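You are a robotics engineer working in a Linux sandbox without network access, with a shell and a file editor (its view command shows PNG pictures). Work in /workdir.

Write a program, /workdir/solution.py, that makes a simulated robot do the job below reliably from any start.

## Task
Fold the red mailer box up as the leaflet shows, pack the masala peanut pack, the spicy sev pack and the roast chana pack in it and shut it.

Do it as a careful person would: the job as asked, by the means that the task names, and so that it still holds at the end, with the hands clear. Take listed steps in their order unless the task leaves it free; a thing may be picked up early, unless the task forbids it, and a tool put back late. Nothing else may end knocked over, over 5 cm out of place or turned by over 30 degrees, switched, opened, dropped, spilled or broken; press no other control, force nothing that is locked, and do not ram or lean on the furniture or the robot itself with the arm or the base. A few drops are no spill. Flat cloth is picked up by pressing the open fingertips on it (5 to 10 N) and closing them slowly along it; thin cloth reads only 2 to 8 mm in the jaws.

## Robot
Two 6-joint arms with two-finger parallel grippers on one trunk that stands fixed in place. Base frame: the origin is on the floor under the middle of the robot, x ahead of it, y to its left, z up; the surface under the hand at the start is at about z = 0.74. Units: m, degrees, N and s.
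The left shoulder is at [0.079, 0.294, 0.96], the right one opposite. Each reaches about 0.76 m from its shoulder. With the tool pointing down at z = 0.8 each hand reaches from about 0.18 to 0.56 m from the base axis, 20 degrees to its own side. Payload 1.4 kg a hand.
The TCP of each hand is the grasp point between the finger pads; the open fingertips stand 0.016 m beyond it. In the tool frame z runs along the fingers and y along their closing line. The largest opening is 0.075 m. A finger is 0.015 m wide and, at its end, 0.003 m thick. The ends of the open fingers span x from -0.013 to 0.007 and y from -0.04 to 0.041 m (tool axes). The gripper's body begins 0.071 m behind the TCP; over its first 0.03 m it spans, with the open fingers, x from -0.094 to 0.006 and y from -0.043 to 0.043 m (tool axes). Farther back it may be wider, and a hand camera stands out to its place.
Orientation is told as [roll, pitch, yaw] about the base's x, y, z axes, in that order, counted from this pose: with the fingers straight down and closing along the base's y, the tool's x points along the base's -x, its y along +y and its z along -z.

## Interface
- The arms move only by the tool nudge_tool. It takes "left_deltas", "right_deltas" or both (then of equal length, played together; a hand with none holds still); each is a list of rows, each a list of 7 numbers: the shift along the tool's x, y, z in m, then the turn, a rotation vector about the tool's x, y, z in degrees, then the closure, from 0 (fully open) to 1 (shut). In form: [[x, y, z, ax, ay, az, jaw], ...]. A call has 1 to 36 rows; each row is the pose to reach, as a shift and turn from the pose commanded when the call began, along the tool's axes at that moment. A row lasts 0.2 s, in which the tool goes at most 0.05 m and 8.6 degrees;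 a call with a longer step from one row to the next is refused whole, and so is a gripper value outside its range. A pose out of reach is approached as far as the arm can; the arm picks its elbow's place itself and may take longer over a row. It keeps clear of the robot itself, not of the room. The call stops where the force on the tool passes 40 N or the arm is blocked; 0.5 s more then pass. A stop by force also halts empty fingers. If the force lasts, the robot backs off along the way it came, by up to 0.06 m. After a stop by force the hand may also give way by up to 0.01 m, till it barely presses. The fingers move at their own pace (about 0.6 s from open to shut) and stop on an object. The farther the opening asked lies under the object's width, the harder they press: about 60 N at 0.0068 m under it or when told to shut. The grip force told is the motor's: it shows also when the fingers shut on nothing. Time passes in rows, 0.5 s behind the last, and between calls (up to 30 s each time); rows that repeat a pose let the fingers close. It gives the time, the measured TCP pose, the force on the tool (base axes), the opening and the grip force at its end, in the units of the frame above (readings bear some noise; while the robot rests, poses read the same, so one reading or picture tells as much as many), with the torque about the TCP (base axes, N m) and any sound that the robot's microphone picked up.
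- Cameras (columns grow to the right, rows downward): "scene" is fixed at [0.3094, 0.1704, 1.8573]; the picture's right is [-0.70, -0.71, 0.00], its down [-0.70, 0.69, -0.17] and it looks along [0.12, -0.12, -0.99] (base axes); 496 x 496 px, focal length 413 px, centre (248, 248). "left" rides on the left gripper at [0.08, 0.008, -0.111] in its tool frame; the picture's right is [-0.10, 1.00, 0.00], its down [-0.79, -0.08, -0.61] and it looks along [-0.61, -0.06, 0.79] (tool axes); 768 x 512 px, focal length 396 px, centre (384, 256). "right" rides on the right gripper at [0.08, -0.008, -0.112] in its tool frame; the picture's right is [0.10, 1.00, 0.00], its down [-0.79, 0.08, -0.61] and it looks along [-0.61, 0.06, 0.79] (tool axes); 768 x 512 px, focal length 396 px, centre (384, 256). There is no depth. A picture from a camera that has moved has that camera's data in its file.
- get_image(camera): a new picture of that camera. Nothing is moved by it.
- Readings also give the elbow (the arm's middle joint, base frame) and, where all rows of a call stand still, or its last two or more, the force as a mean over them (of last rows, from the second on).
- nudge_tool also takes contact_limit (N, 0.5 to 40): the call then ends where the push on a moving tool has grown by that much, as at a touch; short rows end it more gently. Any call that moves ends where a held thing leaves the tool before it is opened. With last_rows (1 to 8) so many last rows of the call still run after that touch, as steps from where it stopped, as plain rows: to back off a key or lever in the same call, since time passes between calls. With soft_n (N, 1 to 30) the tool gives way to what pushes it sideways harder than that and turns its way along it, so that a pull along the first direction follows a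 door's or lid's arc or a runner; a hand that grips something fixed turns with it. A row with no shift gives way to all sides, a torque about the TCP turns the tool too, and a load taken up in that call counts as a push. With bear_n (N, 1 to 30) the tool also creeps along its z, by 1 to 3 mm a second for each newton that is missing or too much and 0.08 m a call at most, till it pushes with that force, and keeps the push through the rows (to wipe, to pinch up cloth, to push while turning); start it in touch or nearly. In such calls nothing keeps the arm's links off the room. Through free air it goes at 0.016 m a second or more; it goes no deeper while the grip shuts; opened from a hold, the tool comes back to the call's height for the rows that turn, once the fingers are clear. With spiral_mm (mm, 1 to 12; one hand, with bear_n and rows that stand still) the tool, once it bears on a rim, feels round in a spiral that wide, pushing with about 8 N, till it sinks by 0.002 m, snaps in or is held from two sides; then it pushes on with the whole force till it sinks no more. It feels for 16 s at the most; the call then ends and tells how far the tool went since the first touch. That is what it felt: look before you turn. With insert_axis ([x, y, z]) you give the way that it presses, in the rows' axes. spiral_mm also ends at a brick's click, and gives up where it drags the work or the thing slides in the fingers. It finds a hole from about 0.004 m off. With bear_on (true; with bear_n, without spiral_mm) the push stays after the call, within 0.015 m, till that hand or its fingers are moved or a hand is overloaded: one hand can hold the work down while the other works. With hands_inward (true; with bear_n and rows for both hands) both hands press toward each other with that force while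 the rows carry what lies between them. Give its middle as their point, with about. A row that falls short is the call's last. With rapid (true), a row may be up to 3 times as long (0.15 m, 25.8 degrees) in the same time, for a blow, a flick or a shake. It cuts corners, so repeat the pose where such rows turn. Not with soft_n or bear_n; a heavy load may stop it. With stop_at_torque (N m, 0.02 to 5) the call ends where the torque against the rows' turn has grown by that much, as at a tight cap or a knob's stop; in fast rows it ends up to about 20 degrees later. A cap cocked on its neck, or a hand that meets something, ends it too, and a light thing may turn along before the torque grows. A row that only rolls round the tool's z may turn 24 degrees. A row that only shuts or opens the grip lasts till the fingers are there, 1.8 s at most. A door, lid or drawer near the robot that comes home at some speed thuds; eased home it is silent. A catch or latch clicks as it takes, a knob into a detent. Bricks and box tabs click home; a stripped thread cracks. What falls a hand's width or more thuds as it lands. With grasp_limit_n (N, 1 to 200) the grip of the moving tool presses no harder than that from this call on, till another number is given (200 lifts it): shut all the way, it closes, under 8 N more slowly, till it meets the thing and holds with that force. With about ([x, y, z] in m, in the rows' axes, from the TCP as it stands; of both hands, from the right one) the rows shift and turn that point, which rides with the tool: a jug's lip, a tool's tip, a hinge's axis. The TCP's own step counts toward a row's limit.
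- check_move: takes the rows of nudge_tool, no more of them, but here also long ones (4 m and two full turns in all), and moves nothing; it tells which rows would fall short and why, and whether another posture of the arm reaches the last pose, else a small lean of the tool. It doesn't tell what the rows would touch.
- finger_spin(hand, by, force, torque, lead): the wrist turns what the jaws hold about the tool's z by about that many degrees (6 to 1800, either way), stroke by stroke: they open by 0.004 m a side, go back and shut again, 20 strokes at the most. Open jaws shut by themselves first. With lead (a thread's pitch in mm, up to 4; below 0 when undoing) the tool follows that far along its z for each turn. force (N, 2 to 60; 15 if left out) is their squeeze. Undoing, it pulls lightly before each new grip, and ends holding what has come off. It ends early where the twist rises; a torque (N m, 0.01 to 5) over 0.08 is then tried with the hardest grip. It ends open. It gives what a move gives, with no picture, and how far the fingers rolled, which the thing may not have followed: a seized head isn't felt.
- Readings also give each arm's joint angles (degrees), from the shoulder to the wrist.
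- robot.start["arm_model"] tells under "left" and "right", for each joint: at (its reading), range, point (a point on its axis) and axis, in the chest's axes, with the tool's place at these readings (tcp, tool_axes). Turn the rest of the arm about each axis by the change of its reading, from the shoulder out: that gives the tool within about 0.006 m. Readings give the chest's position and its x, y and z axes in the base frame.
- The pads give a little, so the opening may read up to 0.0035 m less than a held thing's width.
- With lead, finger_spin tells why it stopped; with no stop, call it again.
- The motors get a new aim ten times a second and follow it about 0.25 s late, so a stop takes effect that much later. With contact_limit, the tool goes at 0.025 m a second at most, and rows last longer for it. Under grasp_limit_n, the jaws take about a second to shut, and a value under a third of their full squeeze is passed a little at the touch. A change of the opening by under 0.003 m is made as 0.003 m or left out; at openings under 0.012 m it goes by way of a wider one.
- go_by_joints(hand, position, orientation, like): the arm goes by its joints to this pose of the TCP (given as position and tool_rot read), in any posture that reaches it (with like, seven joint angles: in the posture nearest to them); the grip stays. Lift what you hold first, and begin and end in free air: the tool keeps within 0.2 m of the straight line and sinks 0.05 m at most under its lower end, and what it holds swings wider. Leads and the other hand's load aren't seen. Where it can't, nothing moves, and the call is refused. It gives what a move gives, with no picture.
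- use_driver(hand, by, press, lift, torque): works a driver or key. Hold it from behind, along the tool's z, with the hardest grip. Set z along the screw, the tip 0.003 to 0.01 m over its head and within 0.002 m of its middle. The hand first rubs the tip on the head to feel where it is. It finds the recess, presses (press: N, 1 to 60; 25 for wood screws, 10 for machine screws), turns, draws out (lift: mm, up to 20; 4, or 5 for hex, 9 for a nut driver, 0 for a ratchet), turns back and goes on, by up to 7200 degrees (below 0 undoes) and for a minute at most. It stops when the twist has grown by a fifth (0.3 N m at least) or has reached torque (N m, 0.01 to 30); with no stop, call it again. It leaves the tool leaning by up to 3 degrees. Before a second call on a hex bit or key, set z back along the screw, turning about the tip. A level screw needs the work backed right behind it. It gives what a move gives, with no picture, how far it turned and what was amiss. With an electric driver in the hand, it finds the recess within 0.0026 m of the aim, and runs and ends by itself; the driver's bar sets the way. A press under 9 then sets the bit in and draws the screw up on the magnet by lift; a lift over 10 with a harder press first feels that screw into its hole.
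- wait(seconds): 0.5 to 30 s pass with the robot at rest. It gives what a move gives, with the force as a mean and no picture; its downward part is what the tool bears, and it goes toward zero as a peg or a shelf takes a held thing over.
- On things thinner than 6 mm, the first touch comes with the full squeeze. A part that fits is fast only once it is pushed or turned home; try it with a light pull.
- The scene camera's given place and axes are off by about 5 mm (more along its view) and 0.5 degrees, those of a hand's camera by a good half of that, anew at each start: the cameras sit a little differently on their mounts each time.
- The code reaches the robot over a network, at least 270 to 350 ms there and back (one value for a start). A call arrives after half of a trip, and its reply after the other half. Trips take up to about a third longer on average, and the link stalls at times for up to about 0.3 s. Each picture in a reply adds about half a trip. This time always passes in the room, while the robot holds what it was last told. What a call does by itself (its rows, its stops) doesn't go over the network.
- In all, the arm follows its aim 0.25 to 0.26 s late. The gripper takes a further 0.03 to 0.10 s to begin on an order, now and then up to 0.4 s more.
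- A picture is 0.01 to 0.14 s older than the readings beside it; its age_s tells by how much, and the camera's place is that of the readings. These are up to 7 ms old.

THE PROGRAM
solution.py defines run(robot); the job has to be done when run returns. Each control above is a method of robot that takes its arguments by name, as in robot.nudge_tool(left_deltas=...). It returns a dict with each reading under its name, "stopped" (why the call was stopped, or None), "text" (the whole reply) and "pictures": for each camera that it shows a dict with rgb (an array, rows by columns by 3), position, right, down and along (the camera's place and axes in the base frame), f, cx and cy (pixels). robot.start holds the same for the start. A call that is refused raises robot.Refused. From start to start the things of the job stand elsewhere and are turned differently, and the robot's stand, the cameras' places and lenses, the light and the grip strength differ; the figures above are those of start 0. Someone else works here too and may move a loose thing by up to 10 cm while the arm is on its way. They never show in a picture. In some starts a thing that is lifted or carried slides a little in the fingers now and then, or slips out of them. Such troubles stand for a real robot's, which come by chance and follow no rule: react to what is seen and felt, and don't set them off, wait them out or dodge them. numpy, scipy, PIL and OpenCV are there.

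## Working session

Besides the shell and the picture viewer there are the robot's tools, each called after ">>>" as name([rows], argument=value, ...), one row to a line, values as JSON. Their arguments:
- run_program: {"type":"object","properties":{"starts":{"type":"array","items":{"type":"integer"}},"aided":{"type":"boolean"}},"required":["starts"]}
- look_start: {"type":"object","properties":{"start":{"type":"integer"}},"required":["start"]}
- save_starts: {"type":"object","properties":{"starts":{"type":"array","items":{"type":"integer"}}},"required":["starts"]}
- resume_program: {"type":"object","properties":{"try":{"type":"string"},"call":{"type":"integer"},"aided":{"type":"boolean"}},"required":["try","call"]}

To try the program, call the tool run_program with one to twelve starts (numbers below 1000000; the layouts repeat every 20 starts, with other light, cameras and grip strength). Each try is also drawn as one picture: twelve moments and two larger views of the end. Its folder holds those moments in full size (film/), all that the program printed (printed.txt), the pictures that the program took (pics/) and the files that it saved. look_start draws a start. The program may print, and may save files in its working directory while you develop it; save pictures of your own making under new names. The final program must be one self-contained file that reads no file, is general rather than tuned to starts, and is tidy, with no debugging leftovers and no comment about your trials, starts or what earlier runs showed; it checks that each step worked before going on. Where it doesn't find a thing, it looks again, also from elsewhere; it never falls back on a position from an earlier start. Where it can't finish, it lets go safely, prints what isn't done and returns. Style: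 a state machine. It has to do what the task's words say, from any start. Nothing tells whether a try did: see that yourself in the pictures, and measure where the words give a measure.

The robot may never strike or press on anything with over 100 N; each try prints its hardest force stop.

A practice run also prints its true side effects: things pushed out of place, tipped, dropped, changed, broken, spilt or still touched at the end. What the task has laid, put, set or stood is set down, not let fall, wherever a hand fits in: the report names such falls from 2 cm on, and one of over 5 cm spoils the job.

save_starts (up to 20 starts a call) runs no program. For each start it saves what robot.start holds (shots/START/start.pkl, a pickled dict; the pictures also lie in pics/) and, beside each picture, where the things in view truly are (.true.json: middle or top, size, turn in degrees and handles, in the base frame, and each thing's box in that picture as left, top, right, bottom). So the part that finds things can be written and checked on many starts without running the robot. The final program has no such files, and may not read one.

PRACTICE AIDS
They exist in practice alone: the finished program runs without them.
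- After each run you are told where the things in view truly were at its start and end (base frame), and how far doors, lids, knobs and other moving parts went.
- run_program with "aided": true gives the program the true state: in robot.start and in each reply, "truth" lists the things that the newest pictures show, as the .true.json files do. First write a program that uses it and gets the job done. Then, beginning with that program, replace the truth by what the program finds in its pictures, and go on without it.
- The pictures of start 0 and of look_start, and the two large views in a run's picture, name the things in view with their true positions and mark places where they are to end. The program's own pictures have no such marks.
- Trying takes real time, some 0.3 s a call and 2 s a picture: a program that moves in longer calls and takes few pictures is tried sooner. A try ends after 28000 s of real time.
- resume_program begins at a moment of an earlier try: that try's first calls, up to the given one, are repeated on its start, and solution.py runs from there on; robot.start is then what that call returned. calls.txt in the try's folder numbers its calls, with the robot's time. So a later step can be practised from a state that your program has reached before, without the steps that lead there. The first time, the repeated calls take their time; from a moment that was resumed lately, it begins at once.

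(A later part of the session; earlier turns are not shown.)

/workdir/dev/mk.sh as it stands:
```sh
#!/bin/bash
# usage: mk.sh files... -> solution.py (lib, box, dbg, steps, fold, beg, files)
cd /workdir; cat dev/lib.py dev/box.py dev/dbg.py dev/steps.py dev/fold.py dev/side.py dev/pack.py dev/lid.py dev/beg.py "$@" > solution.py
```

```bash
cd /workdir; sed -n 1,186p src/d_job.py
```

```text
# ------------------------------------------------------------------------------- ways to stand

OTHER = {'left': 'right', 'right': 'left'}
HOME = {'left': Aim((390, 440, 945), tool(-62, 62), gap=OPEN), 'right': Aim((330, -215, 945), tool(62, 60), gap=OPEN)}

# Where the box is put so that the arms reach what they fold: x, y and yaw.
TURNING_PLACE = vec(390, 190)
WALL_POSE = vec(410, 114, 93)
SIDE_POSE = {'left': vec(400, 190, 12), 'right': vec(375, 190, -3)}
FLAP_POSE = {'left': vec(412, 70, 28), 'right': vec(415, 140, -20)}

# Views of the flat blank from which an arm's errors show best: azimuth, slope, roll and distance.
SURVEY = {'left': ((-80, 55, -20, 370), (-100, 95, 20, 310), (-10, 90, 0, 310), (100, 110, 10, 320)),
          'right': ((90, 55, 0, 390), (60, 50, -90, 340), (50, 70, -20, 320), (110, 35, 90, 370))}
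PLACES_IN_BOX = dict(zip(TINTS, (33, -33, 0)))
UPRIGHT, SHUT = {'front': 90, 'back': 90.5}, {'lid': 91, 'tuck': 88}

# The way of the lid down: its angle, that of the tuck flap, and how far along and off the flap the finger is.
# The flap is bent only once the lid's crease resists enough for the lid not to run ahead.
CLOSING = ((-20, 0, 43, 3), (-5, 0, 43, 3), (8, 0, 44, 2), (17, 77, 45, 0), (25, 88, 43, 0), (32, 99, 40, 0),
           (39, 108, 38, 0), (46, 113, 37, 0), (53, 114, 37, 0), (59, 114, 36, 0), (67, 111, 33, 0))


def gaze(point, azimuth, slope, roll, distance):
    """The aim at which a hand's camera has the point in view, clear of the fingers."""
    return Aim(point, tool(azimuth, slope, roll), vec(80, 0, -111) + distance * vec(-sind(26), 0, cosd(26)), gap=OPEN)


def steep(hand, points):
    """The steepest way in which the hand easily points at all these places."""
    azimuth = heading(np.mean(points, 0) - foot(hand))
    for slope in range(85, 34, -5):
        if all(leeway(hand, Aim(p + z * EZ, tool(azimuth, slope))) > 14 for p in points for z in (0, 40)):
            return tool(azimuth, slope)
    raise Trouble(f'the box is beyond the reach of the {hand} hand')


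def scoop(hand, lean, tilt=24, yaw=0):
    """The tool as it comes at the hand's wall from outside, leaning back to get under it."""
    return rot(EZ, SIDE[hand] * yaw) @ rot(EY, SIDE[hand] * lean) @ tool(-90, 90 - tilt)


def leaning_out(hand, lean):
    """The tool as it comes at the hand's side wall from outside."""
    return rot(EX, -SIDE[hand] * lean) @ tool(0, 65)


def lower_pad(hand):
    return vec(5, SIDE[hand] * OPEN / 2, 16)


def pack_grip(place, yaw):
    """The aims over a lying pack and at it, with the least sideways lean in which the right hand reaches them."""
    choices = []
    for azimuth, cost in ((yaw % 180, 0), (yaw % 180 - 180, 12)):
        along = vec(cosd(azimuth), sind(azimuth), 0)
        outward = np.sign(np.cross(along, EZ) @ (place - foot('right')))
        for lean in range(0, 50, 3):
            grip = Aim(place + 5 * EZ, rot(along, -outward * lean) @ tool(azimuth, 65))
            over = grip.shifted(90 * EZ - 40 * along).turned(place, rot(along, -outward * 8))
            if all(leeway('right', grip.shifted(z * EZ)) > 8 for z in (0, 75)):
                choices.append((lean + cost, drawn_in('right', over).but(gap=64), grip))
    require(choices, 'a pack lies out of reach')
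    return min(choices, key=lambda choice: choice[0])[1:]


def closed_side(side):
    return {f'{side} {part}': angle
            for part, angle in (('outer', 90), ('top', 86), ('inner', 94), ('front ear', 90), ('back ear', 90))}


def require(condition, complaint):
    if not condition:
        raise Trouble(complaint)


class Job:
    """The moves that fold and pack the box; each step begins and ends with both hands free."""

    def __init__(self, robot):
        self.arms, self.box = Arms(robot), Box(0, 0, 0)
        self.eyes = Eyes(robot, self.arms, self.box)
        self.found, self.creased, self.packed, self.folds, self.repeats = False, False, set(), Counter(), 0

    # ---- what has been seen and heard

    def is_at(self, pose, within):
        return np.linalg.norm((self.box.pose - pose) * (1, 1, 1.5)) < within

    def is_folded(self, **least):
        return all(self.box.angles[name] > angle for name, angle in least.items())

    def is_back_up(self):
        """Whether the back wall has been folded far enough; a lid that is hardly bent back speaks against it."""
        if self.box.pose[2] < 45 or self.folds['back'] > 2:
            return self.is_folded(back=50)
        return self.is_folded(back=82 if self.box.angles['lid'] < -28 else 88)

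    def is_closed(self, side):
        outer, top, inner = (self.box.angles[f'{side} {part}'] for part in ('outer', 'top', 'inner'))
        return self.is_locked(side) or (outer > 80 and top + inner > 165)

    def is_locked(self, side):
        return self.arms.clicks >= (2 if side == 'left' else 4)

    def is_square(self, side):
        """Whether a wing will pass inside its side; one that has been squeezed again and again may do with less."""
        least = 78 if self.creased else 91 - 2.5 * self.folds[f'{side} wing']
        return self.box.angles[f'{side} wing'] > least

    def is_tuck_in(self):
        return self.is_folded(lid=65, tuck=72)

    def is_ajar(self):
        return self.is_folded(lid=-10, tuck=30) and not self.is_tuck_in()

    def is_shut(self):
        return self.is_tuck_in() and self.is_folded(lid=86) and self.eyes.doubt['lid'] < 4

    # ---- small moves

    def park(self, *hands):
        self.arms.swing(**{hand: [HOME[hand]] for hand in hands or HANDS})

    def inspect(self, slip=5):
        self.park()
        for side in filter(self.is_locked, HANDS):
            self.eyes.fix(closed_side(side) | (UPRIGHT if side == 'right' else {}))
        if self.found:
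            self.eyes.look('scene', *HANDS, slip=slip)

    def confirm(self, hand):
        require(self.eyes.look('scene', hand) < 15, 'the box has been moved')

    def hover(self, hand, *aims):
        """Go to a place above the box and make sure that the box is still where it was."""
        self.arms.swing(**{hand: aims})
        self.confirm(hand)

    def press(self, force, confirm=False, **spots):
        """Set the shut fingertips down and lean on them."""
        arms = self.arms
        arms.swing(**{hand: [aim.shifted(45 * EZ, gap=0)] for hand, aim in spots.items()})
        if confirm:
            self.confirm(next(iter(spots)))
        arms.play({hand: [aim.shifted(12 * EZ), aim.shifted(-4 * EZ, push=-EZ, pace=4)]
                   for hand, aim in spots.items()}, pace=15)
        for share in (0.5, 1):
            arms.play({hand: [arms.here(hand, push=-share * force * EZ)] for hand in spots}, pace=12)

    def lift(self, *hands, by=45):
        """Take the weight off the fingertips and raise them."""
        self.arms.play({hand: [self.arms.here(hand).shifted(z * EZ) for z in (0, 12, by)] for hand in hands}, pace=20)

    def lean(self, hand, force, pace=12):
        self.arms.move(hand, self.arms.here(hand, push=-force * EZ), pace=pace)

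    def pinch(self, hand, force):
        self.arms.jaws(hand, 0, force)
        require(self.arms.width(hand) > 1, f'the {hand} hand has missed the card')

    def let_go(self, hand):
        self.lean(hand, 0, 15)
        self.arms.jaws(hand, 30)
        clear = self.arms.aim[hand].shifted(70 * EZ)
        self.arms.move(hand, clear, clear.shifted(self.box.R @ vec(-20, SIDE[hand] * 45, 35)))

    def back_off(self):
        """After trouble: let go, draw the hands out and up, and look at the box afresh."""
        arms, eyes = self.arms, self.eyes
        for hand in HANDS:
            arms.settle(hand)
            arms.jaws(hand, min(OPEN, max(arms.width(hand) + 10, 15)))
        for hand in HANDS:
            here = arms.here(hand)
            out = here.shifted(-50 * here.R[:, 2])
            up = out.shifted(max(0, TABLE + 200 - out.point[2]) * EZ)
            if here.point[2] < TABLE + 190:
                arms.move(hand, drawn_in(hand, out), drawn_in(hand, up), pace=20)
        eyes.doubt.update({name: max(doubt, 12) for name, doubt in eyes.doubt.items() if doubt > 2})
        self.inspect(slip=15)

    # ---- finding the box and bringing it where it is needed
```

```bash
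cd /workdir; sed -n 528,979p src/d_job.py
```

```text
        self.arms.move(hand, behind(first), *[behind(angle, push=2) for angle in np.linspace(first + 15, 90, 5)],
                       pace=15)
        self.arms.move(hand, self.astride(hand, 42, 66, 54, 110), self.astride(hand, 44, 52, 54, 110, 2.5), pace=8)

    def astride(self, hand, y, z, gap, angle, push=0):
        """The aim that has the inner fingertip at a place in the box, pushing on a wall that is bent by an angle."""
        s = SIDE[hand]
        return self.box.aim((8, s * y, z), tool(0, 65), push * vec(0, -s * cosd(angle), -sind(angle)),
                            at=(0, -s * gap / 2, 16), gap=gap)

    def roll_side(self, hand):
        """Sweep the inner wall down and close the fingers on the whole side."""
        arms = self.arms
        arms.move(hand, *[self.astride(hand, *row) for row in (
            (46, 46, 56, 117, 2.5), (51, 36, 47, 130, 2.5), (55, 28, 42, 141, 2.5), (60, 19, 37, 151, 2),
            (66, 11, 31, 159, 2))], pace=4, rest=1)
        arms.move(hand, self.astride(hand, 76, 10, 18, 170, 2), self.astride(hand, 85, 10, 9.6, 180).but(gap=0),
                  pace=4, rest=2)
        arms.move(hand, self.at_side(hand, 12))
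        thickness = arms.width(hand)
        arms.jaws(hand, thickness + 14)
        require(6 < thickness < 11, f'the {hand} side does not close')

    def seat_tabs(self, hand):
        """Pinch the side lightly and lean on it till its tabs click; rocking lets the fingers creep down."""
        arms = self.arms
        for squeeze in (10, 6, 10, 4, 12, 7):
            if self.is_locked(hand):
                break
            arms.move(hand, self.at_side(hand, 34, gap=18), pace=20)
            self.pinch(hand, squeeze)
            for force, rock in ((8, 0), (15, 0), (15, 8), (15, 8), (20, 0), (20, 8), (20, 8)):
                if self.is_locked(hand) or arms.where(hand)[2] < TABLE + 14:
                    break
                self.lean(hand, force, 8)
                if rock and not self.is_locked(hand):
                    aim, axis = arms.aim[hand], self.box.R @ EY
                    arms.move(hand, *[aim.turned(aim.point, rot(axis, angle)) for angle in (rock, -rock, 0)], bend=6)
            self.lean(hand, 0, 15)
            arms.jaws(hand, 18)
        arms.jaws(hand, 30 if self.is_locked(hand) else 55)
        arms.move(hand, self.at_side(hand, 30), self.at_side(hand, 110))

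    def close_side(self, hand):
        """While the other hand holds the box, fold the ears in, roll the side over them and seat it."""
        sprung = self.is_folded(**{f'{hand} outer': 25, f'{hand} inner': 35})
        if hand == 'left':
            self.hold_front(82)
        else:
            self.carry_by_side(SIDE_POSE['right'])
            self.lean('left', 15)
        if not sprung:
            self.fold_ear(hand, 'back')
            self.fold_ear(hand, 'front')
        if hand == 'left':
            self.straighten_walls()
        self.eyes.expect(closed_side(hand))
        self.eyes.expect({'front': 88, 'back': 88}, 1.5)
        (self.raise_side_again if sprung else self.raise_side)(hand)
        self.roll_side(hand)
        self.seat_tabs(hand)
        self.let_go(OTHER[hand])

    def hold_side(self, hand):
        """Press the box down by the top of a closed side, out of the way of the lid and its wing.

        The lower fingertip is set against the wall first, so that the upper one comes down on the middle of the top.
        """
        arms, box, s = self.arms, self.box, SIDE[hand]

        def aim(y, z, gap, **more):
            return box.aim((5, s * y, z), leaning_out(hand, 60), at=(5, s * gap / 2, 16), gap=gap, **more)

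        self.hover(hand, aim(135, 130, 23))
        arms.move(hand, aim(112, 55, 23), aim(95, 55, 23, pace=6), aim(88, 56, 11, pace=3.5), pace=25, rest=2)
        box.place(*box.pose + box.R @ vec(0, -5 * s, 0))
        for force in (7, 14):
            arms.move(hand, arms.here(hand, push=box.R @ vec(0, -0.12 * s, -1) * force), pace=12)
        require(box.local(arms.where(hand))[2] > 45, f'the finger has slid off the {hand} side')

    def leave_side(self, hand):
        here, out = self.arms.here(hand), self.box.R @ vec(0, SIDE[hand], 1)
        self.arms.move(hand, here, here.shifted(10 * out), here.shifted(70 * out), pace=20)

    def lock_side(self, hand):
        """Seat the tabs once more; if they still don't click, press on top of the side."""
        self.straddle(hand, 30)
        self.seat_tabs(hand)
        if not self.is_locked(hand):
            self.hold_side(hand)
            self.leave_side(hand)

    # ---- the flaps of the lid

    def on_lid(self, panel, angles, point, R, push=(0, 0, 0), **more):
        """An aim in a panel's flat coordinates, with the tool turned as if the panel stood upright."""
        frame, shift = self.box.panel(panel, angles)
        return self.box.aim(frame @ vec(*point) + shift, frame @ rot(EY, 90) @ R, frame @ vec(*push), **more)

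    def wring(self, hand, aim, first, most, rest):
        """Pinch a flap, turn it over its crease and let it come back to where it rests."""
        arms = self.arms
        arms.swing(**{hand: [aim(first, 70).but(gap=52)]})
        arms.move(hand, aim(first), pace=30)
        self.pinch(hand, 30)
        arms.move(hand, *map(aim, np.r_[np.linspace(first, most, 15)[1:], np.linspace(most, rest, 7)[1:]]))
        arms.jaws(hand, 22)
        arms.move(hand, aim(rest, 52), pace=30)

    def fold_wing(self, hand):
        """Fold a wing so far onto the lid that it springs back to square."""
        arms, s, name, R = self.arms, SIDE[hand], f'{hand} wing', tool(-SIDE[hand] * 88, 13)

        def held(angle, out=0):
            return self.on_lid(name, {name: angle}, (184, s * (110 + out), CARD / 2), tool(-s * 90, 18))

        def astride(angle, gap, push=0, radius=39):
            along, normal = vec(0, s * cosd(angle), sind(angle)), vec(0, -s * sind(angle), cosd(angle))
            return self.on_lid('lid', {}, vec(184, s * 81.6, CARD / 2) + radius * along - CARD / 2 * normal, R,
                               push * normal, at=(0, -np.sign(R[0, 1]) * gap / 2, 16), gap=gap)

        self.eyes.expect({name: 90}, 10)
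        self.eyes.expect({'lid': self.box.angles['lid']}, 8)
        if self.box.angles[name] < 30:
            self.wring(hand, held, self.box.angles[name], 95, 50)
            arms.move(hand, astride(20, 50, 0, 85), pace=25)
        else:
            arms.swing(**{hand: [astride(20, 50, 0, 85)]})
        arms.move(hand, astride(25, 50, 0, 55), pace=25)
        arms.move(hand, *[astride(*row) for row in (
            (45, 60, 0), (60, 62, 0.5), (75, 62, 1), (90, 58, 2), (105, 52, 2.5), (120, 44, 2), (135, 36, 1.5),
            (150, 26, 1), (168, 14, 0))], pace=12, rest=2)
        deeper = self.on_lid('lid', {}, (184, s * 40, CARD), R, gap=12.7 - 2 * self.folds[name])
        arms.move(hand, astride(150, 30), deeper.but(gap=30), deeper, pace=12, rest=2)
        self.folds[name] += 1
        arms.move(hand, astride(150, 35), astride(120, 60), astride(90, 70), astride(70, 70, 0, 50),
                  astride(35, 70, 0, 88), pace=22)

    def fold_right_wing(self):
        self.carry_by_side(FLAP_POSE['right'])
        self.lean('left', 12)
        self.fold_wing('right')
        self.park('right')
        self.carry('left', FLAP_POSE['left'])
        self.let_go('left')

    def fold_left_wing(self):
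        self.hold_front(90)
        self.fold_wing('left')
        self.let_go('right')

    def fold_tuck(self):
        lid = self.box.angles['lid']

        def held(angle, out=0):
            return self.on_lid('tuck', {'tuck': angle, 'lid': np.interp(angle, (0, 70), (lid, -28))},
                               (254 + out * sind(25), 54 + out * cosd(25), CARD / 2), tool(-90, 25))

        self.hold_front(90)
        self.eyes.expect({'tuck': 52})
        self.eyes.expect({'lid': lid}, 8)
        self.wring('left', held, self.box.angles['tuck'], 105, 54)
        self.let_go('right')

    def press_tuck(self):
        """Crease the tuck flap further, yet only so far that it will spring against the front wall and hold the lid.

        The flat side of the fingers presses on its edge, straight towards the lid's crease, so the lid stays put.
        """
        arms, box = self.arms, self.box
        start = vec(box.angles['lid'], box.angles['tuck'])

        def aim(share, push=0, over=0):
            R, t = box.panel('tuck', zip(('lid', 'tuck'), start + share * (vec(-41, 123) - start)))
            return box.aim(R @ vec(289, 0, 0) + t + over * EZ, tool(0, 13), push * tool(0, 13)[:, 0],
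                           at=(6.5, 0, -45), gap=0)

        self.hover('right', aim(0, over=40).shifted(box.R @ vec(-110, 0, 0), gap=0))
        self.eyes.expect({'lid': -34, 'tuck': 60}, 8)
        arms.move('right', aim(0, over=30), aim(0, over=5), pace=25)
        arms.move('right', *[aim(share, 1 + 3.5 * share) for share in np.linspace(0, 1, 6)], pace=10, rest=1)
        for push in (5.5, 7, 8.5):
            if arms.where('right')[2] > aim(1).point[2] + 2:
                arms.move('right', aim(1, push), pace=8, rest=1)
        depth = arms.where('right')[2] - aim(1).point[2]
        arms.move('right', aim(0.8, 2), aim(0.5, 1), aim(0.1), aim(0.1, over=30), pace=15)
        arms.move('right', arms.aim['right'].shifted(box.R @ vec(-110, 0, 10)))
        require(depth < 10, 'the tuck flap does not give')
        self.creased = True

    # ---- packing

    def find_pack(self, name):
        """Find a pack, and look at it closely from a side that shows all of it."""
        for camera in ('scene', 'right', 'left'):
            view = self.eyes.take(camera)
            places = pack_spot(name, view, view.eye(self.eyes.errors))[0]
            if len(places) > 300:
                break
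        require(len(places) > 300, f'the {name} is not to be seen')
        for azimuth, slope in ((80, 80), (45, 85), (100, 60), (10, 85)):
            aim = gaze(places.mean(0), azimuth, slope, 0, 300)
            if leeway('right', aim) > 2:
                self.arms.swing(right=[aim])
                view = self.eyes.take('right')
                pose = pack_pose(name, view, view.eye(self.eyes.errors))
                if pose:
                    return pose
        raise Trouble(f'the {name} is not in plain view')

    def pick(self, name):
        arms, (place, yaw) = self.arms, self.find_pack(name)
        over, grip = pack_grip(place, yaw)
        arms.swing(right=[over])
        view = self.eyes.take('right')
        again = pack_pose(name, view, view.eye(self.eyes.errors))
        if again:
            require(np.linalg.norm(again[0] - place) < 15, f'the {name} has been moved')
            grip = grip.but(point=again[0] + 5 * EZ)
        for aside in (0, 5, -5, 10, -10)[:1 + 2 * self.repeats]:
            aim = grip.shifted(aside * rot(EZ, yaw) @ EY)
            arms.move('right', aim.shifted(27 * EZ), aim.but(pace=7), pace=25, rest=1)
            if arms.where('right')[2] < grip.point[2] + 12:
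                break
            arms.move('right', aim.shifted(27 * EZ), pace=25)
        else:
            raise Trouble(f'the fingers do not get down beside the {name}')
        arms.jaws('right', 0, 16)
        require(abs(arms.width('right') - 41) < 5, f'the {name} is not between the fingers')
        arms.move('right', grip.shifted(15 * EZ, pace=8), drawn_in('right', grip.shifted(110 * EZ)), holding=True)

    def in_box(self, y, z, lean=None, **more):
        """The aim that leads the right hand into the box, past its lid."""
        return self.box.aim((np.interp(z, (20, 80, 125), (3, -4, -30)), y, z), rot(EX, lean or y / 8) @ tool(0, 65),
                            **more)

    def is_on_floor(self):
        return self.box.local(self.arms.where('right'))[2] < 15

    def reach_floor(self, y, **how):
        """Go down into the box, feeling for room to either side; return the place where the hand is down."""
        places = y + vec(0, 0, -7, 7, -14, 14, 0)
        self.arms.move('right', self.in_box(y, 80), pace=25, **how)
        for last, y in zip(places, places[1:]):
            self.arms.move('right', self.in_box(last, 33), self.in_box(y, 33),
                           self.in_box(y, CARD + 4, push=-1.5 * EZ, pace=7), pace=25, rest=1, **how)
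            if self.is_on_floor():
                break
        return y

    def leave_box(self, y):
        self.arms.move('right', self.in_box(y, 35, pace=10), self.in_box(y, 80), self.in_box(y, 125))

    def stow(self, name):
        arms = self.arms
        self.hover('right', self.in_box(PLACES_IN_BOX[name], 125))
        require(arms.width('right') > 30, f'the {name} has slipped from the fingers')
        y = self.reach_floor(PLACES_IN_BOX[name], holding=True)
        arms.jaws('right', arms.width('right') + 7)
        self.leave_box(y)

    def make_room(self):
        """Spread the two packs in the box apart with the backs of the fingers."""
        self.hover('right', self.in_box(0, 125, gap=0))
        y = self.reach_floor(0)
        if self.is_on_floor():
            self.arms.move('right', *[self.in_box(y * share, CARD + 4, gap=gap) for share, gap in (
                (1, 12), (0.7, 20), (0.4, 28), (0, 36), (0, 44), (0, 52), (0, 52), (0, 44))])
        self.leave_box(0)

    def close_up(self, side):
        """Push an outer pack in with a fingertip that comes down along the wall, to leave room for the wing."""
        def aim(y, z, **more):
            return self.in_box(side * y, z, lean=side * 23, at=(0, side * 25, 16), gap=50, **more)

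        self.arms.swing(right=[aim(50, 125)])
        self.arms.move('right', aim(62, 80), aim(68, 35), aim(85, 35, pace=7), aim(85, 11, pace=7), pace=25, rest=1)
        self.arms.move('right', aim(68, 11), pace=5, rest=1)
        self.arms.move('right', aim(70, 35, pace=10), aim(62, 80), aim(50, 125))

    def is_in_box(self, name):
        self.arms.swing(right=[gaze(self.box.origin, 50, 78, 0, 290)])
        view = self.eyes.take('right')
        places = pack_spot(name, view, view.eye(self.eyes.errors))[0]
        return len(places) > 300 and np.all(np.abs(self.box.local(places.mean(0))[:2]) < (45, 80))

    def pack(self, name):
        if not (self.repeats and self.is_in_box(name)):
            if not PLACES_IN_BOX[name]:
                self.make_room()
            self.park('right')
            self.pick(name)
            self.stow(name)
            if not PLACES_IN_BOX[name]:
                self.close_up(1)
                self.close_up(-1)
            require(self.is_in_box(name), f'the {name} is not in the box')
        self.packed.add(name)

    # ---- shutting

    def fork(self, lid, tuck, reach, off=0):
        """The aim that has one fingertip of the left hand on the tuck flap and the other on the lid.

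        They push with what the two creases take. reach is the first one's distance from the corner.
        """
        (R, t), (S, u) = (self.box.panel(name, {'lid': lid, 'tuck': tuck}) for name in ('tuck', 'lid'))
        short = np.interp(tuck, (70, 114), (23, 29))
        front = R @ vec(230.7 + reach, -25, 0) + t
        span = S @ vec(230.7 - short, -25, 0) + u - front
        gap, tilt = np.linalg.norm(span), min(-heading(span[::2]), np.interp(lid, (-38, -20), (18, 50)))
        on_tuck = (not off) * 3 * max(tuck - 60, 0) / reach
        on_lid = (lid > -15) * max(0, 130 - on_tuck * (reach + 109 * cosd(tuck))) / (109 - short)
        return self.box.aim(front - off * R[:, 2], rot(EY, tilt) @ tool(-90, np.interp(lid, (0, 45), (33, 55))),
                            on_tuck * R[:, 2] + on_lid * S[:, 2], at=(5, -gap / 2, 16), gap=gap)

    def follow(self, hand, aims):
        """Go through the aims one by one, and make up for how far the hand is pushed off them."""
        extra = np.zeros(3)
        for aim in aims:
            for _ in range(3):
                self.arms.move(hand, aim.shifted(extra, gap=aim.gap), pace=12)
                lag = aim.point - self.arms.where(hand)
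                extra = np.clip(extra + 0.7 * lag, -18, 18)
                if np.linalg.norm(lag) < 5:
                    break
            require(np.linalg.norm(lag) < 16, 'something is in the way of the lid')

    def feel_front(self):
        """Touch the front wall with the fork; return how far beyond its aims the hand gets, across that wall."""
        arms, box, fork = self.arms, self.box, self.fork(59, 114, 36)

        def aim(x, y, z, push=0):
            return fork.but(point=box.world((x, y, z)), push=box.R @ (push * EX), gap=fork.gap)

        self.hover('left', aim(-78, 80, 130))
        arms.move('left', aim(-75, -25, 100), aim(-75, -25, 56), pace=25)
        arms.move('left', aim(-HALF_X, -25, 56, 3), pace=5, rest=1)
        beyond = -HALF_X - CARD / 2 - box.local(arms.where('left'))[0]
        arms.move('left', aim(-75, -25, 56), aim(-75, -25, 100), aim(-78, 80, 130), pace=25)
        require(abs(beyond) < 15, 'the front wall is not where it is seen')
        return box.R @ EX * beyond

    def lead_tuck_in(self):
        """Swing the lid down in the fork of the fingers, which bends the tuck flap in behind the front wall."""
        box, beyond = self.box, self.feel_front()
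        lid, tuck = box.angles['lid'], box.angles['tuck']
        steps = [(lid, tuck, 46, 22), (lid, tuck, 46, 3)]
        steps += [(angle, max(bend, tuck), *more) for angle, bend, *more in CLOSING if angle > lid]
        aims = [self.fork(*step) for step in steps]
        aims = [aim.shifted(-beyond * np.interp(step[0], (-10, 40), (0, 1)), gap=aim.gap)
                for aim, step in zip(aims, steps)]
        self.eyes.expect(SHUT, 12)
        self.arms.swing(left=[aims[0].but(point=box.world((10, 125, 265)), gap=aims[0].gap),
                              aims[0].shifted(box.R @ vec(0, 110, 55)), aims[0].shifted(35 * EZ)])
        self.follow('left', aims)

    def reopen(self):
        """Hook a finger under a lid that has not gone in and bend it back, so that its crease resists again."""
        arms, box, finger = self.arms, self.box, tool(-90, 35)

        def under(angle, out=0):
            point = vec(HALF_X - 130 * cosd(angle), 80, 65 + 130 * sind(angle)) - out * finger[:, 2]
            return box.aim(point, finger, at=(-3, 0, -22), gap=0)

        first = max(0, 35 - box.angles['lid'])
        self.hold_side('right')
        self.creased = False
        self.eyes.expect({'lid': -26, 'tuck': 45, 'left wing': 85, 'right wing': 85}, 12)
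        arms.swing(left=[under(first, 120), under(first, 65)])
        arms.move('left', *map(under, np.linspace(first, 147, 11)), pace=15, rest=1)
        arms.move('left', under(120), under(90), under(90, 80), pace=20)
        self.leave_side('right')

    def shut(self):
        arms, box = self.arms, self.box

        def on_top(lid, push, gap=OPEN):
            R, t = box.panel('lid', {'lid': lid})
            return box.aim(R @ vec(197, -25, -1) + t, rot(EY, -12) @ tool(-90, 55), push * R[:, 2],
                           at=(0, gap / 2, 16), gap=gap)

        self.hold_side('right')
        if self.is_tuck_in():
            self.eyes.expect(SHUT, 12)
            arms.swing(left=[on_top(70, 0).shifted(60 * EZ, gap=OPEN)])
        else:
            self.lead_tuck_in()
        arms.move('left', on_top(72, 3, 60), on_top(80, 4), on_top(88, 6), pace=8)
        arms.move('left', on_top(90, 12), pace=8, rest=2)
        arms.move('left', on_top(88, 0), on_top(70, 0), on_top(48, 0), pace=8)
        arms.move('left', on_top(48, 0).shifted(50 * EZ), on_top(48, 0).shifted(box.R @ vec(0, 130, 50)), pace=30)
        self.leave_side('right')
        arms.swing(**{hand: [gaze(box.origin + 45 * EZ, -SIDE[hand] * 75, 45, 0, 340)] for hand in HANDS})
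        self.eyes.look('scene', *HANDS)


# ------------------------------------------------------------------------------- state machine

# A state has the pose that the box is brought to first, what is then done, and the test that it is done.
State = namedtuple('State', 'name pose act is_done')


def side_states(side):
    return (State(f'close the {side} side', SIDE_POSE[side] if side == 'left' else None,
                  lambda job: job.close_side(side), lambda job: job.is_closed(side)),
            State(f'lock the {side} side', SIDE_POSE[side],
                  lambda job: job.lock_side(side), lambda job: job.is_locked(side)))


def pack_state(name):
    return State(f'pack the {name}', FLAP_POSE['left'], lambda job: job.pack(name), lambda job: name in job.packed)


STATES = (
    State('find the blank', None, Job.survey, lambda job: job.found),
    State('prop the lid up', WALL_POSE, Job.prop_lid, lambda job: job.is_folded(back=7) or job.is_folded(front=25)),
    State('fold the front wall', WALL_POSE, Job.fold_front,
          lambda job: job.is_folded(front=79) or job.is_folded(back=50)),
    State('fold the back wall', WALL_POSE, Job.fold_back, Job.is_back_up),
    *side_states('left'),
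    *side_states('right'),
    State('open the lid again', None, Job.reopen, lambda job: not job.is_ajar()),
    State('fold the right wing', None, Job.fold_right_wing, lambda job: job.is_square('right')),
    State('fold the left wing', FLAP_POSE['left'], Job.fold_left_wing, lambda job: job.is_square('left')),
    State('fold the tuck flap', FLAP_POSE['left'], Job.fold_tuck, lambda job: job.is_folded(tuck=40)),
    State('crease the tuck flap', FLAP_POSE['left'], Job.press_tuck, lambda job: job.creased),
    *map(pack_state, TINTS),
    State('shut the lid', FLAP_POSE['left'], Job.shut, Job.is_shut))
BACK_OFF = State('back off', None, Job.back_off, None)
TRIES = 5


def run(robot):
    """Always take up the first state that is not done; after trouble, back off and look first."""
    job, tries, state = Job(robot), Counter(), STATES[0]
    while state and tries[state.name] < TRIES:
        job.repeats = tries[state.name]
        tries[state.name] += 1
        try:
            job.bring_box(state.pose)
            state.act(job)
            if state is not BACK_OFF:
                job.inspect()
        except Trouble as trouble:
            print(f'Trouble while trying to {state.name}: {trouble}')
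            state = BACK_OFF
        else:
            tries[BACK_OFF.name] = 0
            state = next((state for state in STATES if not state.is_done(job)), None)
    left = [state.name for state in STATES if not state.is_done(job)]
    print('Not done: ' + ', '.join(left) if left else 'The box is folded, packed and shut.')
```

```bash
cd /workdir; cat src/c_see.py | sed -n 1,330p
```

```text
# -------------------------------------------------------------------------------------- seeing

def chart_blank():
    """A map of the flat blank's panels, and points all round them: panel, place, way out, cut or not."""
    chart, rows = np.full((600, 600), -1, np.int32), []
    for k, outline in enumerate(OUTLINES):
        cv2.fillPoly(chart, [np.round((outline[:, :2] + 300) * 16).astype(np.int32)], k, shift=4)
    for k, outline in enumerate(OUTLINES):
        ahead = np.roll(outline, -1, 0)
        up = EZ * np.sign(np.cross(outline, ahead).sum(0)[2])
        for a, b in zip(outline, ahead):
            n, out = int(np.linalg.norm(b - a) / 6), np.cross(unit(b - a), up)
            for p in a + np.outer((np.arange(n) + 0.5) / max(n, 1), b - a):
                x, y, _ = np.round(p + 2 * out + 300).astype(int)
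                rows.append((k, p, out, chart[y, x] < 0))
    return chart, *map(np.array, zip(*rows))


def carries(name, panel):
    """Whether the panel moves with the crease of that name."""
    return panel is not None and (panel == name or carries(name, PANELS[panel][0]))


def corners(x, y, z):
    return np.array(np.meshgrid(x, y, z), float).reshape(3, -1).T


OUTLINES = [np.c_[outline, np.zeros(len(outline))] for _, _, outline in PANELS.values()]
CHART, RIM_PANEL, RIM, RIM_OUT, RIM_CUT = chart_blank()
CARRIED = np.array([[carries(name, panel) for name in CREASES] for panel in NAMES])
BALL = np.array([unit(v) for v in corners(*[(-1, 0, 1)] * 3) if v.any()])
FINGER = np.r_[corners((-6, 6), (0, 3), 16), corners(-80, (0, 8), -45), corners(6, (0, 24), -45),
               corners((-95, 6), (0, 24), -58)]
GRIPPER = (corners((-95, 8), (-46, 46), (-60, -88)), corners((-74, -14), (-30, 30), (-85, -195)),
           np.r_[corners((66, 102), (-24, 24), (-133, -100)), corners(-15, (-6, 6), -120)])
FINGER_ENDS = np.array([(5, -39.5, 16), (5, 39.5, 16)])

# What a look estimates, as parts of one vector: each camera's seat on its mount (shift and turn),
# each arm's joint offsets, their play at that moment, the pose of the box and its creases.
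MOUNT = {'scene': slice(0, 6), 'left': slice(6, 12), 'right': slice(12, 18)}
OFFSET = {'left': slice(18, 24), 'right': slice(24, 30)}
LASTING = 30
POSE, ANGLES = slice(30, 36), slice(36, 36 + len(CREASES))
PLAY = vec(0.3, 0.25, 0.3, 0.5, 0.5, 0.5)
DRIFT = np.diag(np.r_[np.zeros(18), PLAY, PLAY] ** 2) / 16


class View:
    """A picture: where its camera is said to be, how red each pixel is, and which the robot hides."""

    def __init__(self, camera, picture, reading):
        self.camera, self.reading = camera, reading
        self.rgb = cv2.GaussianBlur(picture['rgb'].astype(np.float32), (0, 0), 0.8)
        r, g, b = self.rgb.transpose(2, 0, 1)
        self.red = np.clip((r - g - np.abs(g - b)) / (r + 12), 0, 1)
        self.f, self.centre = picture['f'], vec(picture['cx'], picture['cy']) - 0.5
        self.seat = vec(*picture['position']) * 1000, np.c_[picture['right'], picture['down'], picture['along']]
        if camera in HANDS:
            p, R = read_pose(reading, camera)
            self.seat = R.T @ (self.seat[0] - p), R.T @ self.seat[1]
        self.scale = 4 if camera in HANDS else 1

    def mounted(self, state):
        """The camera's place and axes on what carries it."""
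        (at, axes), error = self.seat, state[MOUNT[self.camera]]
        return at + axes @ error[:3], axes @ turn(error[3:])

    def eye(self, state, play=0):
        """The camera's place and axes in the room."""
        at, axes = self.mounted(state)
        if self.camera not in HANDS:
            return at, axes
        p, R = true_pose(self.reading, self.camera, state[OFFSET[self.camera]] + play)
        return p + R @ at, R @ axes

    def pixels(self, points, eye):
        seen = (points - eye[0]) @ eye[1]
        return self.centre + self.f * seen[..., :2] / np.maximum(seen[..., 2:], 5)

    def rays(self, pixels, eye):
        return np.c_[(pixels - self.centre) / self.f, np.ones(len(pixels))] @ eye[1].T

    def on_level(self, pixel, eye, z):
        ray = self.rays([pixel], eye)[0]
        return eye[0] + ray * (z - eye[0][2]) / ray[2]

    def mask_robot(self, state):
        """Mark the pixels that the arms may hide, and weigh the others as card or not card."""
        eye, self.hidden = self.eye(state), np.zeros(self.red.shape, np.uint8)
        for hand in HANDS:
            p, R = true_pose(self.reading, hand, state[OFFSET[hand]])
            finger = FINGER + (0, self.reading[hand + '_grip_width'] * 500, 0)
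            parts = [p + part @ R.T for part in (finger, finger * (1, -1, 1), *GRIPPER)]
            joints, axes = forward(hand, read_joints(self.reading, hand))[2:]
            joints[5] += 70 * SIDE[hand] * axes[4]  # the wrist's motor
            parts += [np.r_[a + 45 * BALL, b + 45 * BALL] for a, b in zip(joints[1:], joints[2:])]
            for part in parts[:3] if hand == self.camera else parts:
                part = (part[:, None] + BALL * (2.5 if hand == self.camera else 10)).reshape(-1, 3)
                part = part[(part - eye[0]) @ eye[1][:, 2] > 12]
                if len(part) > 2:
                    cv2.fillConvexPoly(self.hidden, cv2.convexHull(self.pixels(part, eye).astype(np.int32)), 1)
        self.weight = cv2.resize(np.clip((self.red - 0.33) * 8, -1, 1) * (1 - self.hidden), None,
                                 fx=1 / self.scale, fy=1 / self.scale, interpolation=cv2.INTER_AREA)

    def shadow(self, outlines, eye):
        """The small picture's pixels that these flat shapes cover."""
        image = np.zeros(self.weight.shape, np.uint8)
        pixels = ((self.pixels(np.concatenate(outlines), eye) + 0.5) / self.scale - 0.5) * 8
        for polygon in np.split(np.clip(pixels, -3e4, 3e4).astype(np.int32), np.cumsum([*map(len, outlines)])[:-1]):
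            cv2.fillPoly(image, [polygon], 1, shift=3)
        return image

    def cover(self, outlines, eye):
        """How well the shapes cover what is red and nothing else."""
        return float(np.vdot(self.shadow(outlines, eye), self.weight))

    def red_ends(self, pixels, ways, reach):
        """How far out from each pixel the red ends, and whether it does so clearly."""
        steps = np.arange(-reach - 3, reach + 4.0)
        x, y = (pixels[:, None] + steps[:, None] * ways[:, None]).transpose(2, 0, 1)
        red = np.minimum(map_coordinates(self.red, (y, x), order=1, mode='nearest'), 0.55)
        hidden = map_coordinates(self.hidden, (y, x), order=0, cval=1)
        drop = (red[:, :-4] + red[:, 1:-3] - red[:, 3:-1] - red[:, 4:]) / 2
        drop *= (hidden[:, :-4] + hidden[:, 4:] == 0) & (red[:, :-4] > 0.3)
        best = 1 + np.argmax((drop * (1 - 0.4 * (steps[2:-2] / reach) ** 2))[:, 1:-1], 1)
        before, peak, after = (drop[np.arange(len(best)), best + k] for k in (-1, 0, 1))
        fine = np.clip((before - after) / np.minimum(2 * (before - 2 * peak + after), -1e-3), -1, 1)
        return steps[best + 2] + fine, peak > 0.17

    def fingertip(self, near):
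        """The pixel at which a dark finger, coming from the picture's lower edge, ends."""
        left, top = near.astype(int) - (30, 28)
        patch = self.rgb[top:top + 80, left:left + 60].max(2)
        dark, bright = np.percentile(patch[65:], 20), np.median(patch[:30])
        labels = cv2.connectedComponents((patch < (dark + bright) / 2).astype(np.uint8))[1]
        rows, columns = np.nonzero(labels == 1 + np.argmax(np.bincount(labels[65:].ravel(), minlength=2)[1:]))
        if bright < 1.3 * dark or len(rows) < 300 or rows.min() < 2:
            return None
        end = rows < rows.min() + 4
        return (left + columns[end].mean(), top + rows.min()) if 10 < end.sum() < 60 else None


class Shape:
    """The panels of the box in the room, as a state vector has them."""

    def __init__(self, state):
        x, y, yaw, lift, roll, tip = state[POSE]
        frames = fold(dict(zip(CREASES, state[ANGLES]))).values()
        self.origin, self.R = vec(x, y, TABLE + lift), rot(EZ, yaw) @ turn(vec(roll, tip, 0))
        self.heel = self.origin + rot(EZ, yaw) @ EX * HALF_X
        self.turns = self.R @ np.array([R for R, _ in frames])
        self.shifts = self.heel + (np.array([t for _, t in frames]) - EX * HALF_X) @ self.R.T

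    def outlines(self):
        return [(flat + EZ * CARD / 2) @ R.T + t for flat, R, t in zip(OUTLINES, self.turns, self.shifts)]

    def faces(self, at):
        """The height, in the flat blank, of the face that each panel turns to this place."""
        return np.where(np.sum((at - self.shifts) * self.turns[:, :, 2], 1) > CARD / 2, CARD, 0)

    def first_hit(self, at, rays):
        """How far along each ray it first meets the card."""
        start, ways = np.einsum('kj,kji->ki', at - self.shifts, self.turns)[:, None], rays @ self.turns
        far = (self.faces(at)[:, None] - start[..., 2]) / (ways[..., 2] + 1e-9)
        x, y, _ = np.clip(np.round(start + far[..., None] * ways + 300), 0, 599).astype(int).transpose(2, 0, 1)
        return np.where((CHART[y, x] == np.arange(len(NAMES))[:, None]) & (far > 0), far, np.inf).min(0)

    def edges(self, view, eye):
        """The rim points where red should end in this view: panel, place, pixel and way out."""
        def placed(flat):
            return np.einsum('nij,nj->ni', self.turns[RIM_PANEL], flat) + self.shifts[RIM_PANEL]

        face = np.outer(self.faces(eye[0])[RIM_PANEL], EZ)
        points = placed(RIM + face)
        pixels, depth = view.pixels(points, eye), (points - eye[0]) @ eye[1][:, 2]
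        along, out, rim = (view.pixels(placed(RIM + to), eye) - pixels
                           for to in (face + np.cross(EZ, RIM_OUT), face + RIM_OUT, CARD * EZ - face))
        ways = along[:, ::-1] * (1, -1) / (np.linalg.norm(along, axis=1)[:, None] + 1e-9)
        ways *= np.sign(np.sum(out * ways, 1))[:, None]
        k = np.flatnonzero((depth > 30) & np.all((pixels > 4) & (pixels < 2 * view.centre - 4), 1))
        k = k[view.hidden[pixels[k, 1].astype(int), pixels[k, 0].astype(int)] == 0]
        cuts = k[RIM_CUT[k]]  # a brown cut edge close in front of a point would be taken for it
        veiled = (cdist(pixels[k], pixels[cuts]) < 4) & (depth[k, None] > depth[cuts] + 20)
        k = k[~veiled.any(1) & (np.linalg.norm(along[k], axis=1) > 0.15)]
        spread = np.sum(out * ways, 1)[k] + 0.02
        by = np.maximum(2.5, 1.6 * spread)
        within, beyond = (self.first_hit(eye[0], view.rays(pixels[k] + s * by[:, None] * ways[k], eye))
                          for s in (-1, 1))
        cut_shows = RIM_CUT[k] & (np.sum(rim * ways, 1)[k] > 2) & (beyond > depth[k])
        k = k[(np.abs(within - depth[k]) < by / spread + 3) & (np.isinf(beyond) | cut_shows)]
        return RIM_PANEL[k], points[k], pixels[k], ways[k]

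    def twists(self):
        """How the panels move with each number of the pose and with each crease."""
        turns = [twist(R @ point + t, R @ axis)
                 for (point, axis), R, t in zip(CREASES.values(), self.turns[1:], self.shifts[1:])]
        pose = [slide(EX), slide(EY), twist(self.origin, EZ), slide(EZ),
                twist(self.heel, self.R[:, 0]), twist(self.heel, self.R[:, 1])]
        return np.array(pose).T, np.array(turns).T


def slide(way):
    return np.r_[way, 0, 0, 0]


def twist(point, axis):
    return np.radians(np.r_[np.cross(point, axis), axis])


def pulls(view, eye, points, ways):
    """How far each point's pixel goes along its way for a unit slide or twist of the point."""
    seen = (points - eye[0]) @ eye[1]
    slope = np.c_[ways, -np.sum(ways * seen[:, :2], 1) / seen[:, 2]] * view.f / seen[:, 2:] @ eye[1].T
    return np.c_[slope, np.cross(points, slope)], view.f / seen[:, 2]


def mount_twists(eye):
    return np.array([slide(axis) for axis in eye[1].T] + [twist(eye[0], axis) for axis in eye[1].T]).T


def climb(score, start, spread, tries, rng):
    """Improve a vector by random steps in one or two of its numbers at a time."""
    best, top = start, score(start)
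    free = np.flatnonzero(spread)
    for _ in range(tries):
        trial, k = best.copy(), rng.choice(free, rng.integers(1, 3))
        trial[k] += rng.normal(size=len(k)) * spread[k] * rng.choice((0.15, 0.5, 1.5))
        value = score(trial)
        if value > top:
            best, top = trial, value
    return best


# The merit of a fit counts the red pixels that it covers and the edge points that it meets or misses.
Fit = namedtuple('Fit', 'match merit stray state covariance')
CLEARLY = 150


class Eyes:
    """Fits the folded blank to pictures, and learns on the way how cameras and joints are off."""

    def __init__(self, robot, arms, box):
        self.robot, self.arms, self.box = robot, arms, box
        self.rng = np.random.default_rng(0)
        self.errors = np.zeros(LASTING)
        hand_mount, joints = (3, 3, 5, 0.3, 0.3, 0.3), (1, 1, 1.3, 2.5, 2.5, 2.5)
        self.covariance = np.diag(np.r_[5, 5, 9, 0.5, 0.5, 0.5, hand_mount, hand_mount, joints, joints] ** 2)
        self.doubt, self.expected, self.fixed, self.views = dict.fromkeys(CREASES, 0.3), {}, {}, {}

    def take(self, camera):
        view = View(camera, self.robot.get_image(camera=camera)['pictures'][camera], self.arms.reading)
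        view.mask_robot(self.errors)
        return view

    def expect(self, angles, doubt=15):
        """Note where some creases should be after the coming moves, and by how much they may not be."""
        self.expected.update(angles)
        self.doubt.update(dict.fromkeys(angles, doubt))

    def fix(self, angles):
        """Note creases that are locked for good."""
        self.fixed.update(angles)
        self.box.angles.update(angles)
        self.expect(angles, 0.5)

    def priors(self, slip, tilt):
        """State and spread as expected; after a big fold also as if it had come off by half or not at all."""
        seen, hoped, doubt = (vec(*values.values()) for values in (
            self.box.angles, {**self.box.angles, **self.expected}, self.doubt))
        shapes, change = [(hoped, doubt)], np.abs(hoped - seen)
        if change.max() > 40:
            shapes += [(angles, np.maximum(doubt, 25 * (change > 10))) for angles in ((seen + hoped) / 2, seen)]
        for angles, doubt in shapes:
            back = angles[list(CREASES).index('back')]
            tip = back / 2 * (4 < back < 45)  # the lid's weight may tip the box onto its back wall
            yield (np.r_[self.errors, self.box.pose, 0, 0, tip, angles],
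                   np.r_[slip, slip, slip / 2, tilt, tilt, max(tilt, 1.4 * tip), doubt])

    def free_fit(self, views, prior, spread):
        """Fit, and set panels free whose edges are not where they should be, as long as that helps."""
        best, loose = self.fit(views, prior, spread), [name not in self.fixed for name in CREASES]
        while (freedom := (20 * best.stray[1:] + 10 * CARRIED[best.stray].any(0)) * loose).any():
            spread = np.maximum(spread, np.r_[np.zeros(6), freedom])
            fit = self.fit(views, prior, spread)
            if fit.merit < best.merit + CLEARLY or fit.match < best.match:
                break
            best = fit
        return best

    def best_fit(self, views, priors):
        """The fit from the first prior, unless another one is clearly better."""
        first, *others = (self.free_fit(views, *prior) for prior in priors)
        return max([first] + [fit for fit in others if fit.merit > first.merit + CLEARLY], key=lambda fit: fit.merit)

    def look(self, *cameras, slip=5, tilt=0.2):
        """Bring the box up to date, and return how far it was from where it was taken to be."""
        views, before = [self.take(camera) for camera in cameras], self.box.pose
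        fit = self.best_fit(views, self.priors(slip, tilt))
        if fit.match < 0.65:
            if 'scene' not in cameras:
                views.insert(0, self.take('scene'))
            moved = [(self.search(views[0], prior, 140, 45), spread) for prior, spread in self.priors(8, tilt)]
            fit = self.best_fit(views, [*self.priors(slip, tilt), *moved])
        self.accept(views, fit, 0.45)
        return np.linalg.norm((self.box.pose - before) * (1, 1, 2))

    def find_blank(self, camera):
        """Find the flat blank anywhere in a camera's picture."""
        view, (prior, spread) = self.take(camera), next(self.priors(8, 0.1))
        prior[POSE][:2] = 400, 170
        for reach in (500, 60):
            prior = self.search(view, prior, reach, 180)
        self.accept([view], self.fit([view], prior, spread), 0.6)

    def accept(self, views, fit, least):
        if fit.match < least:
            raise Trouble('the box is not to be made out')
        self.errors, self.covariance = fit.state[:LASTING], fit.covariance[:LASTING, :LASTING] + DRIFT
        self.expected, self.views = {}, {view.camera: view for view in views}
        for view, play in zip(views, fit.state[ANGLES.stop:].reshape(-1, 6)):
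            if view.camera in HANDS:
                self.arms.offset[view.camera] = fit.state[OFFSET[view.camera]] + play
        self.box.place(*fit.state[POSE][:3])
        for name, angle, doubt in zip(CREASES, fit.state[ANGLES], np.diag(fit.covariance)[ANGLES] ** 0.5):
            self.box.angles[name] = self.fixed.get(name, angle)
            self.doubt[name] = max(doubt, min(self.doubt[name], 3))

    def search(self, view, state, reach, degrees):
```

```bash
cd /workdir; cat src/b_box.py; cat t/mk.sh; cat t/sum.py | head -60
```

```text
# ----------------------------------------------------------------------------------------- box

CARD = 2.7
HALF_X, HALF_Y = 56.4, 93.2


def cut_blank():
    """For each panel its parent, its crease (axis and place) and its outline in the flat blank."""
    def mirrored(half):
        return half + [(x, -y) for x, y in half[::-1]]

    notch = [(-121.6 + 10 * sind(a), 10 * cosd(a)) for a in (0, 25, 50, 75)]
    corner = [(264 + 25 * sind(a), 52 + 25 * cosd(a)) for a in (0, 22, 45, 68, 90)]
    panels = {
        'base': (None, None, mirrored([(-HALF_X, HALF_Y), (HALF_X, HALF_Y)])),
        'front': ('base', (0, -HALF_X), mirrored([(-HALF_X, 89.8), (-121.6, 89.8)] + notch)),
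        'back': ('base', (0, HALF_X), mirrored([(HALF_X, 89.8), (121.7, 89.8)])),
        'lid': ('back', (0, 121.7), mirrored([(121.7, 81.6), (230.7, 81.6)])),
        'tuck': ('lid', (0, 230.7), mirrored([(230.7, 77)] + corner))}
    ear = [(60, 89.8), (60, 139), (63, 142), (104, 142), (117.3, 118), (119.5, 89.8)]
    wing = [(123, 81.6), (128, 100), (138, 113), (151, 124.5), (171, 137), (204, 137), (223.5, 81.6)]
    for side, s in SIDE.items():
        for name, parent, crease, outline in (
                ('front ear', 'front', 89.8, [(-x, y) for x, y in ear]),
                ('back ear', 'back', 89.8, ear),
                ('wing', 'lid', 81.6, wing),
                ('outer', 'base', HALF_Y, [(-58.2, HALF_Y), (-58.2, 158.3), (58.2, 158.3), (58.2, HALF_Y)]),
                ('top', f'{side} outer', 158.3, [(-54, 158.3), (-54, 165.3), (54, 165.3), (54, 158.3)]),
                ('inner', f'{side} top', 165.3, [(-54, 165.3), (-51, 228.3), (51, 228.3), (54, 165.3)])):
            panels[f'{side} {name}'] = parent, (1, s * crease), [(x, s * y) for x, y in outline]
    return panels


def crease_of(name):
    """A point of the panel's crease in the flat blank, and the way from it into the panel."""
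    axis, place = PANELS[name][1]
    out = np.eye(3)[axis] * np.sign(place)
    return out * abs(place) + EZ * CARD / 2, out


PANELS = cut_blank()
NAMES = list(PANELS)
CREASES = {name: (crease_of(name)[0], np.cross(crease_of(name)[1], EZ)) for name in NAMES[1:]}


def fold(angles):
    """For each panel the turn and shift that take its flat coordinates to the box frame."""
    frames = {'base': (np.eye(3), np.zeros(3))}
    for name, (point, axis) in CREASES.items():
        R, t = frames[PANELS[name][0]]
        bend = turn(axis * angles.get(name, 0))
        frames[name] = R @ bend, t + R @ (point - bend @ point)
    return frames


class Box:
    """Where the box stands and how far each crease is folded."""

    def __init__(self, x, y, yaw):
        self.angles = dict.fromkeys(CREASES, 0.0)
        self.place(x, y, yaw)

    def place(self, x, y, yaw):
        self.pose, self.origin, self.R = vec(x, y, yaw), vec(x, y, TABLE), rot(EZ, yaw)

    def world(self, point):
        return self.origin + self.R @ vec(*point)

    def local(self, point):
        return self.R.T @ (point - self.origin)

    def panel(self, name, angles=()):
        """The frame of a panel, with some creases taken to be folded otherwise."""
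        return fold({**self.angles, **dict(angles)})[name]

    def aim(self, point, R, push=(0, 0, 0), **more):
        """An aim that is given in the box frame."""
        return Aim(self.world(point), self.R @ R, push=self.R @ vec(*push), **more)
#!/bin/bash
# mk.sh "dict(last=3, resume=('076_start0',4), peek={'flick':'hand'})" [extra.py] -> solution.py with hooks;  mk.sh final -> without
cd /workdir; cat src/*.py > solution.py
if [ "$1" != final ]; then
  printf "\n\nCFG=%s\nJOB0=%d\n" "${1:-{\}}" $(cat src/[abc]*.py | wc -l) >> solution.py
  [ -n "$2" ] && cat "$2" >> solution.py
  cat t/hook.py >> solution.py
fi
python -c "compile(open('solution.py').read(),'s','exec')"
python t/smoke.py
"""sum.py N [M]: very short summary of the logs of runs N..M"""
import sys,glob,re,numpy as np
lo=int(sys.argv[1]); hi=int(sys.argv[2]) if len(sys.argv)>2 else 999
for d in sorted(glob.glob('/workdir/runs/*')):
    n=int(d.split('/')[-1][:3])
    if not lo<=n<=hi: continue
    try: lines=open(d+'/log.txt').read().split('\n')
    except OSError: continue
    D=[[float(x) for x in m.split()] for m in re.findall(r' d\[([^\]]*)\]',' '.join(lines))]
    C=np.median(D,0) if D else np.zeros(3); seq=[]; out=[]; told=set(); low=[]
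    for l in lines:
        l=re.sub(r' +',' ',l).replace('[ ','[').replace("'",'')
        if l.startswith('=='): seq.append(l.split()[1].replace('99','B')); continue
        if l.startswith('L'):
            m=re.search(r' [slr]+((?: \d\.\d\d)+)',l); ms=[float(x) for x in m[1].split()] if m else [0]; no=l.split()[1]
            dd=re.search(r'd\[([^\]]*)\]',l); e=[abs(float(x)-c) for x,c in zip(dd[1].split(),C)] if dd else [0,0,0]
            if max(ms)<0.68: low.append(f'{no}:{max(ms)}')
            if (max(e[:2])>6.5 or e[2]>3) and 'survey' not in l: out.append(f'{no}pose{np.round(e)}')
            for x in re.findall(r'(\w+?)(-?\d+)\((-?\d+)\)',l):
                if abs(int(x[1])-int(x[2]))>(17 if x[0] in('Lt','Li','Rt','Ri') else 14 if x[0][-1]=='e' else 7) and x[0] not in told: told.add(x[0]); out.append(f'{no}{x[0]}{x[1]}({x[2]})')
        elif l.startswith(' PRINT') and 'folded, packed' not in l: out.append('\n   '+l[7:].replace('Trouble while trying to ','')[:120])
        elif l[:2] in('m ','s '):
            e=[abs(int(x)) for x in re.search(r' e\[([^\]]*)\]',l)[1].split()]
            if max(e)>(30 if l[0]=='m' else 14): out.append(l.split()[1]+l.split()[2].split('/')[0]+f'e{max(e)}')
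        elif l.startswith('Traceback') or 'Error' in l: out.append('\n'+l)
    s=' '.join(seq); s='plain' if s==' '.join(map(str,range(16))) else s
    print(d.split('/')[-1],'OK' if any('folded, packed' in l for l in lines) else 'FAIL',s,*out,*(['low']+low if low else []))
```

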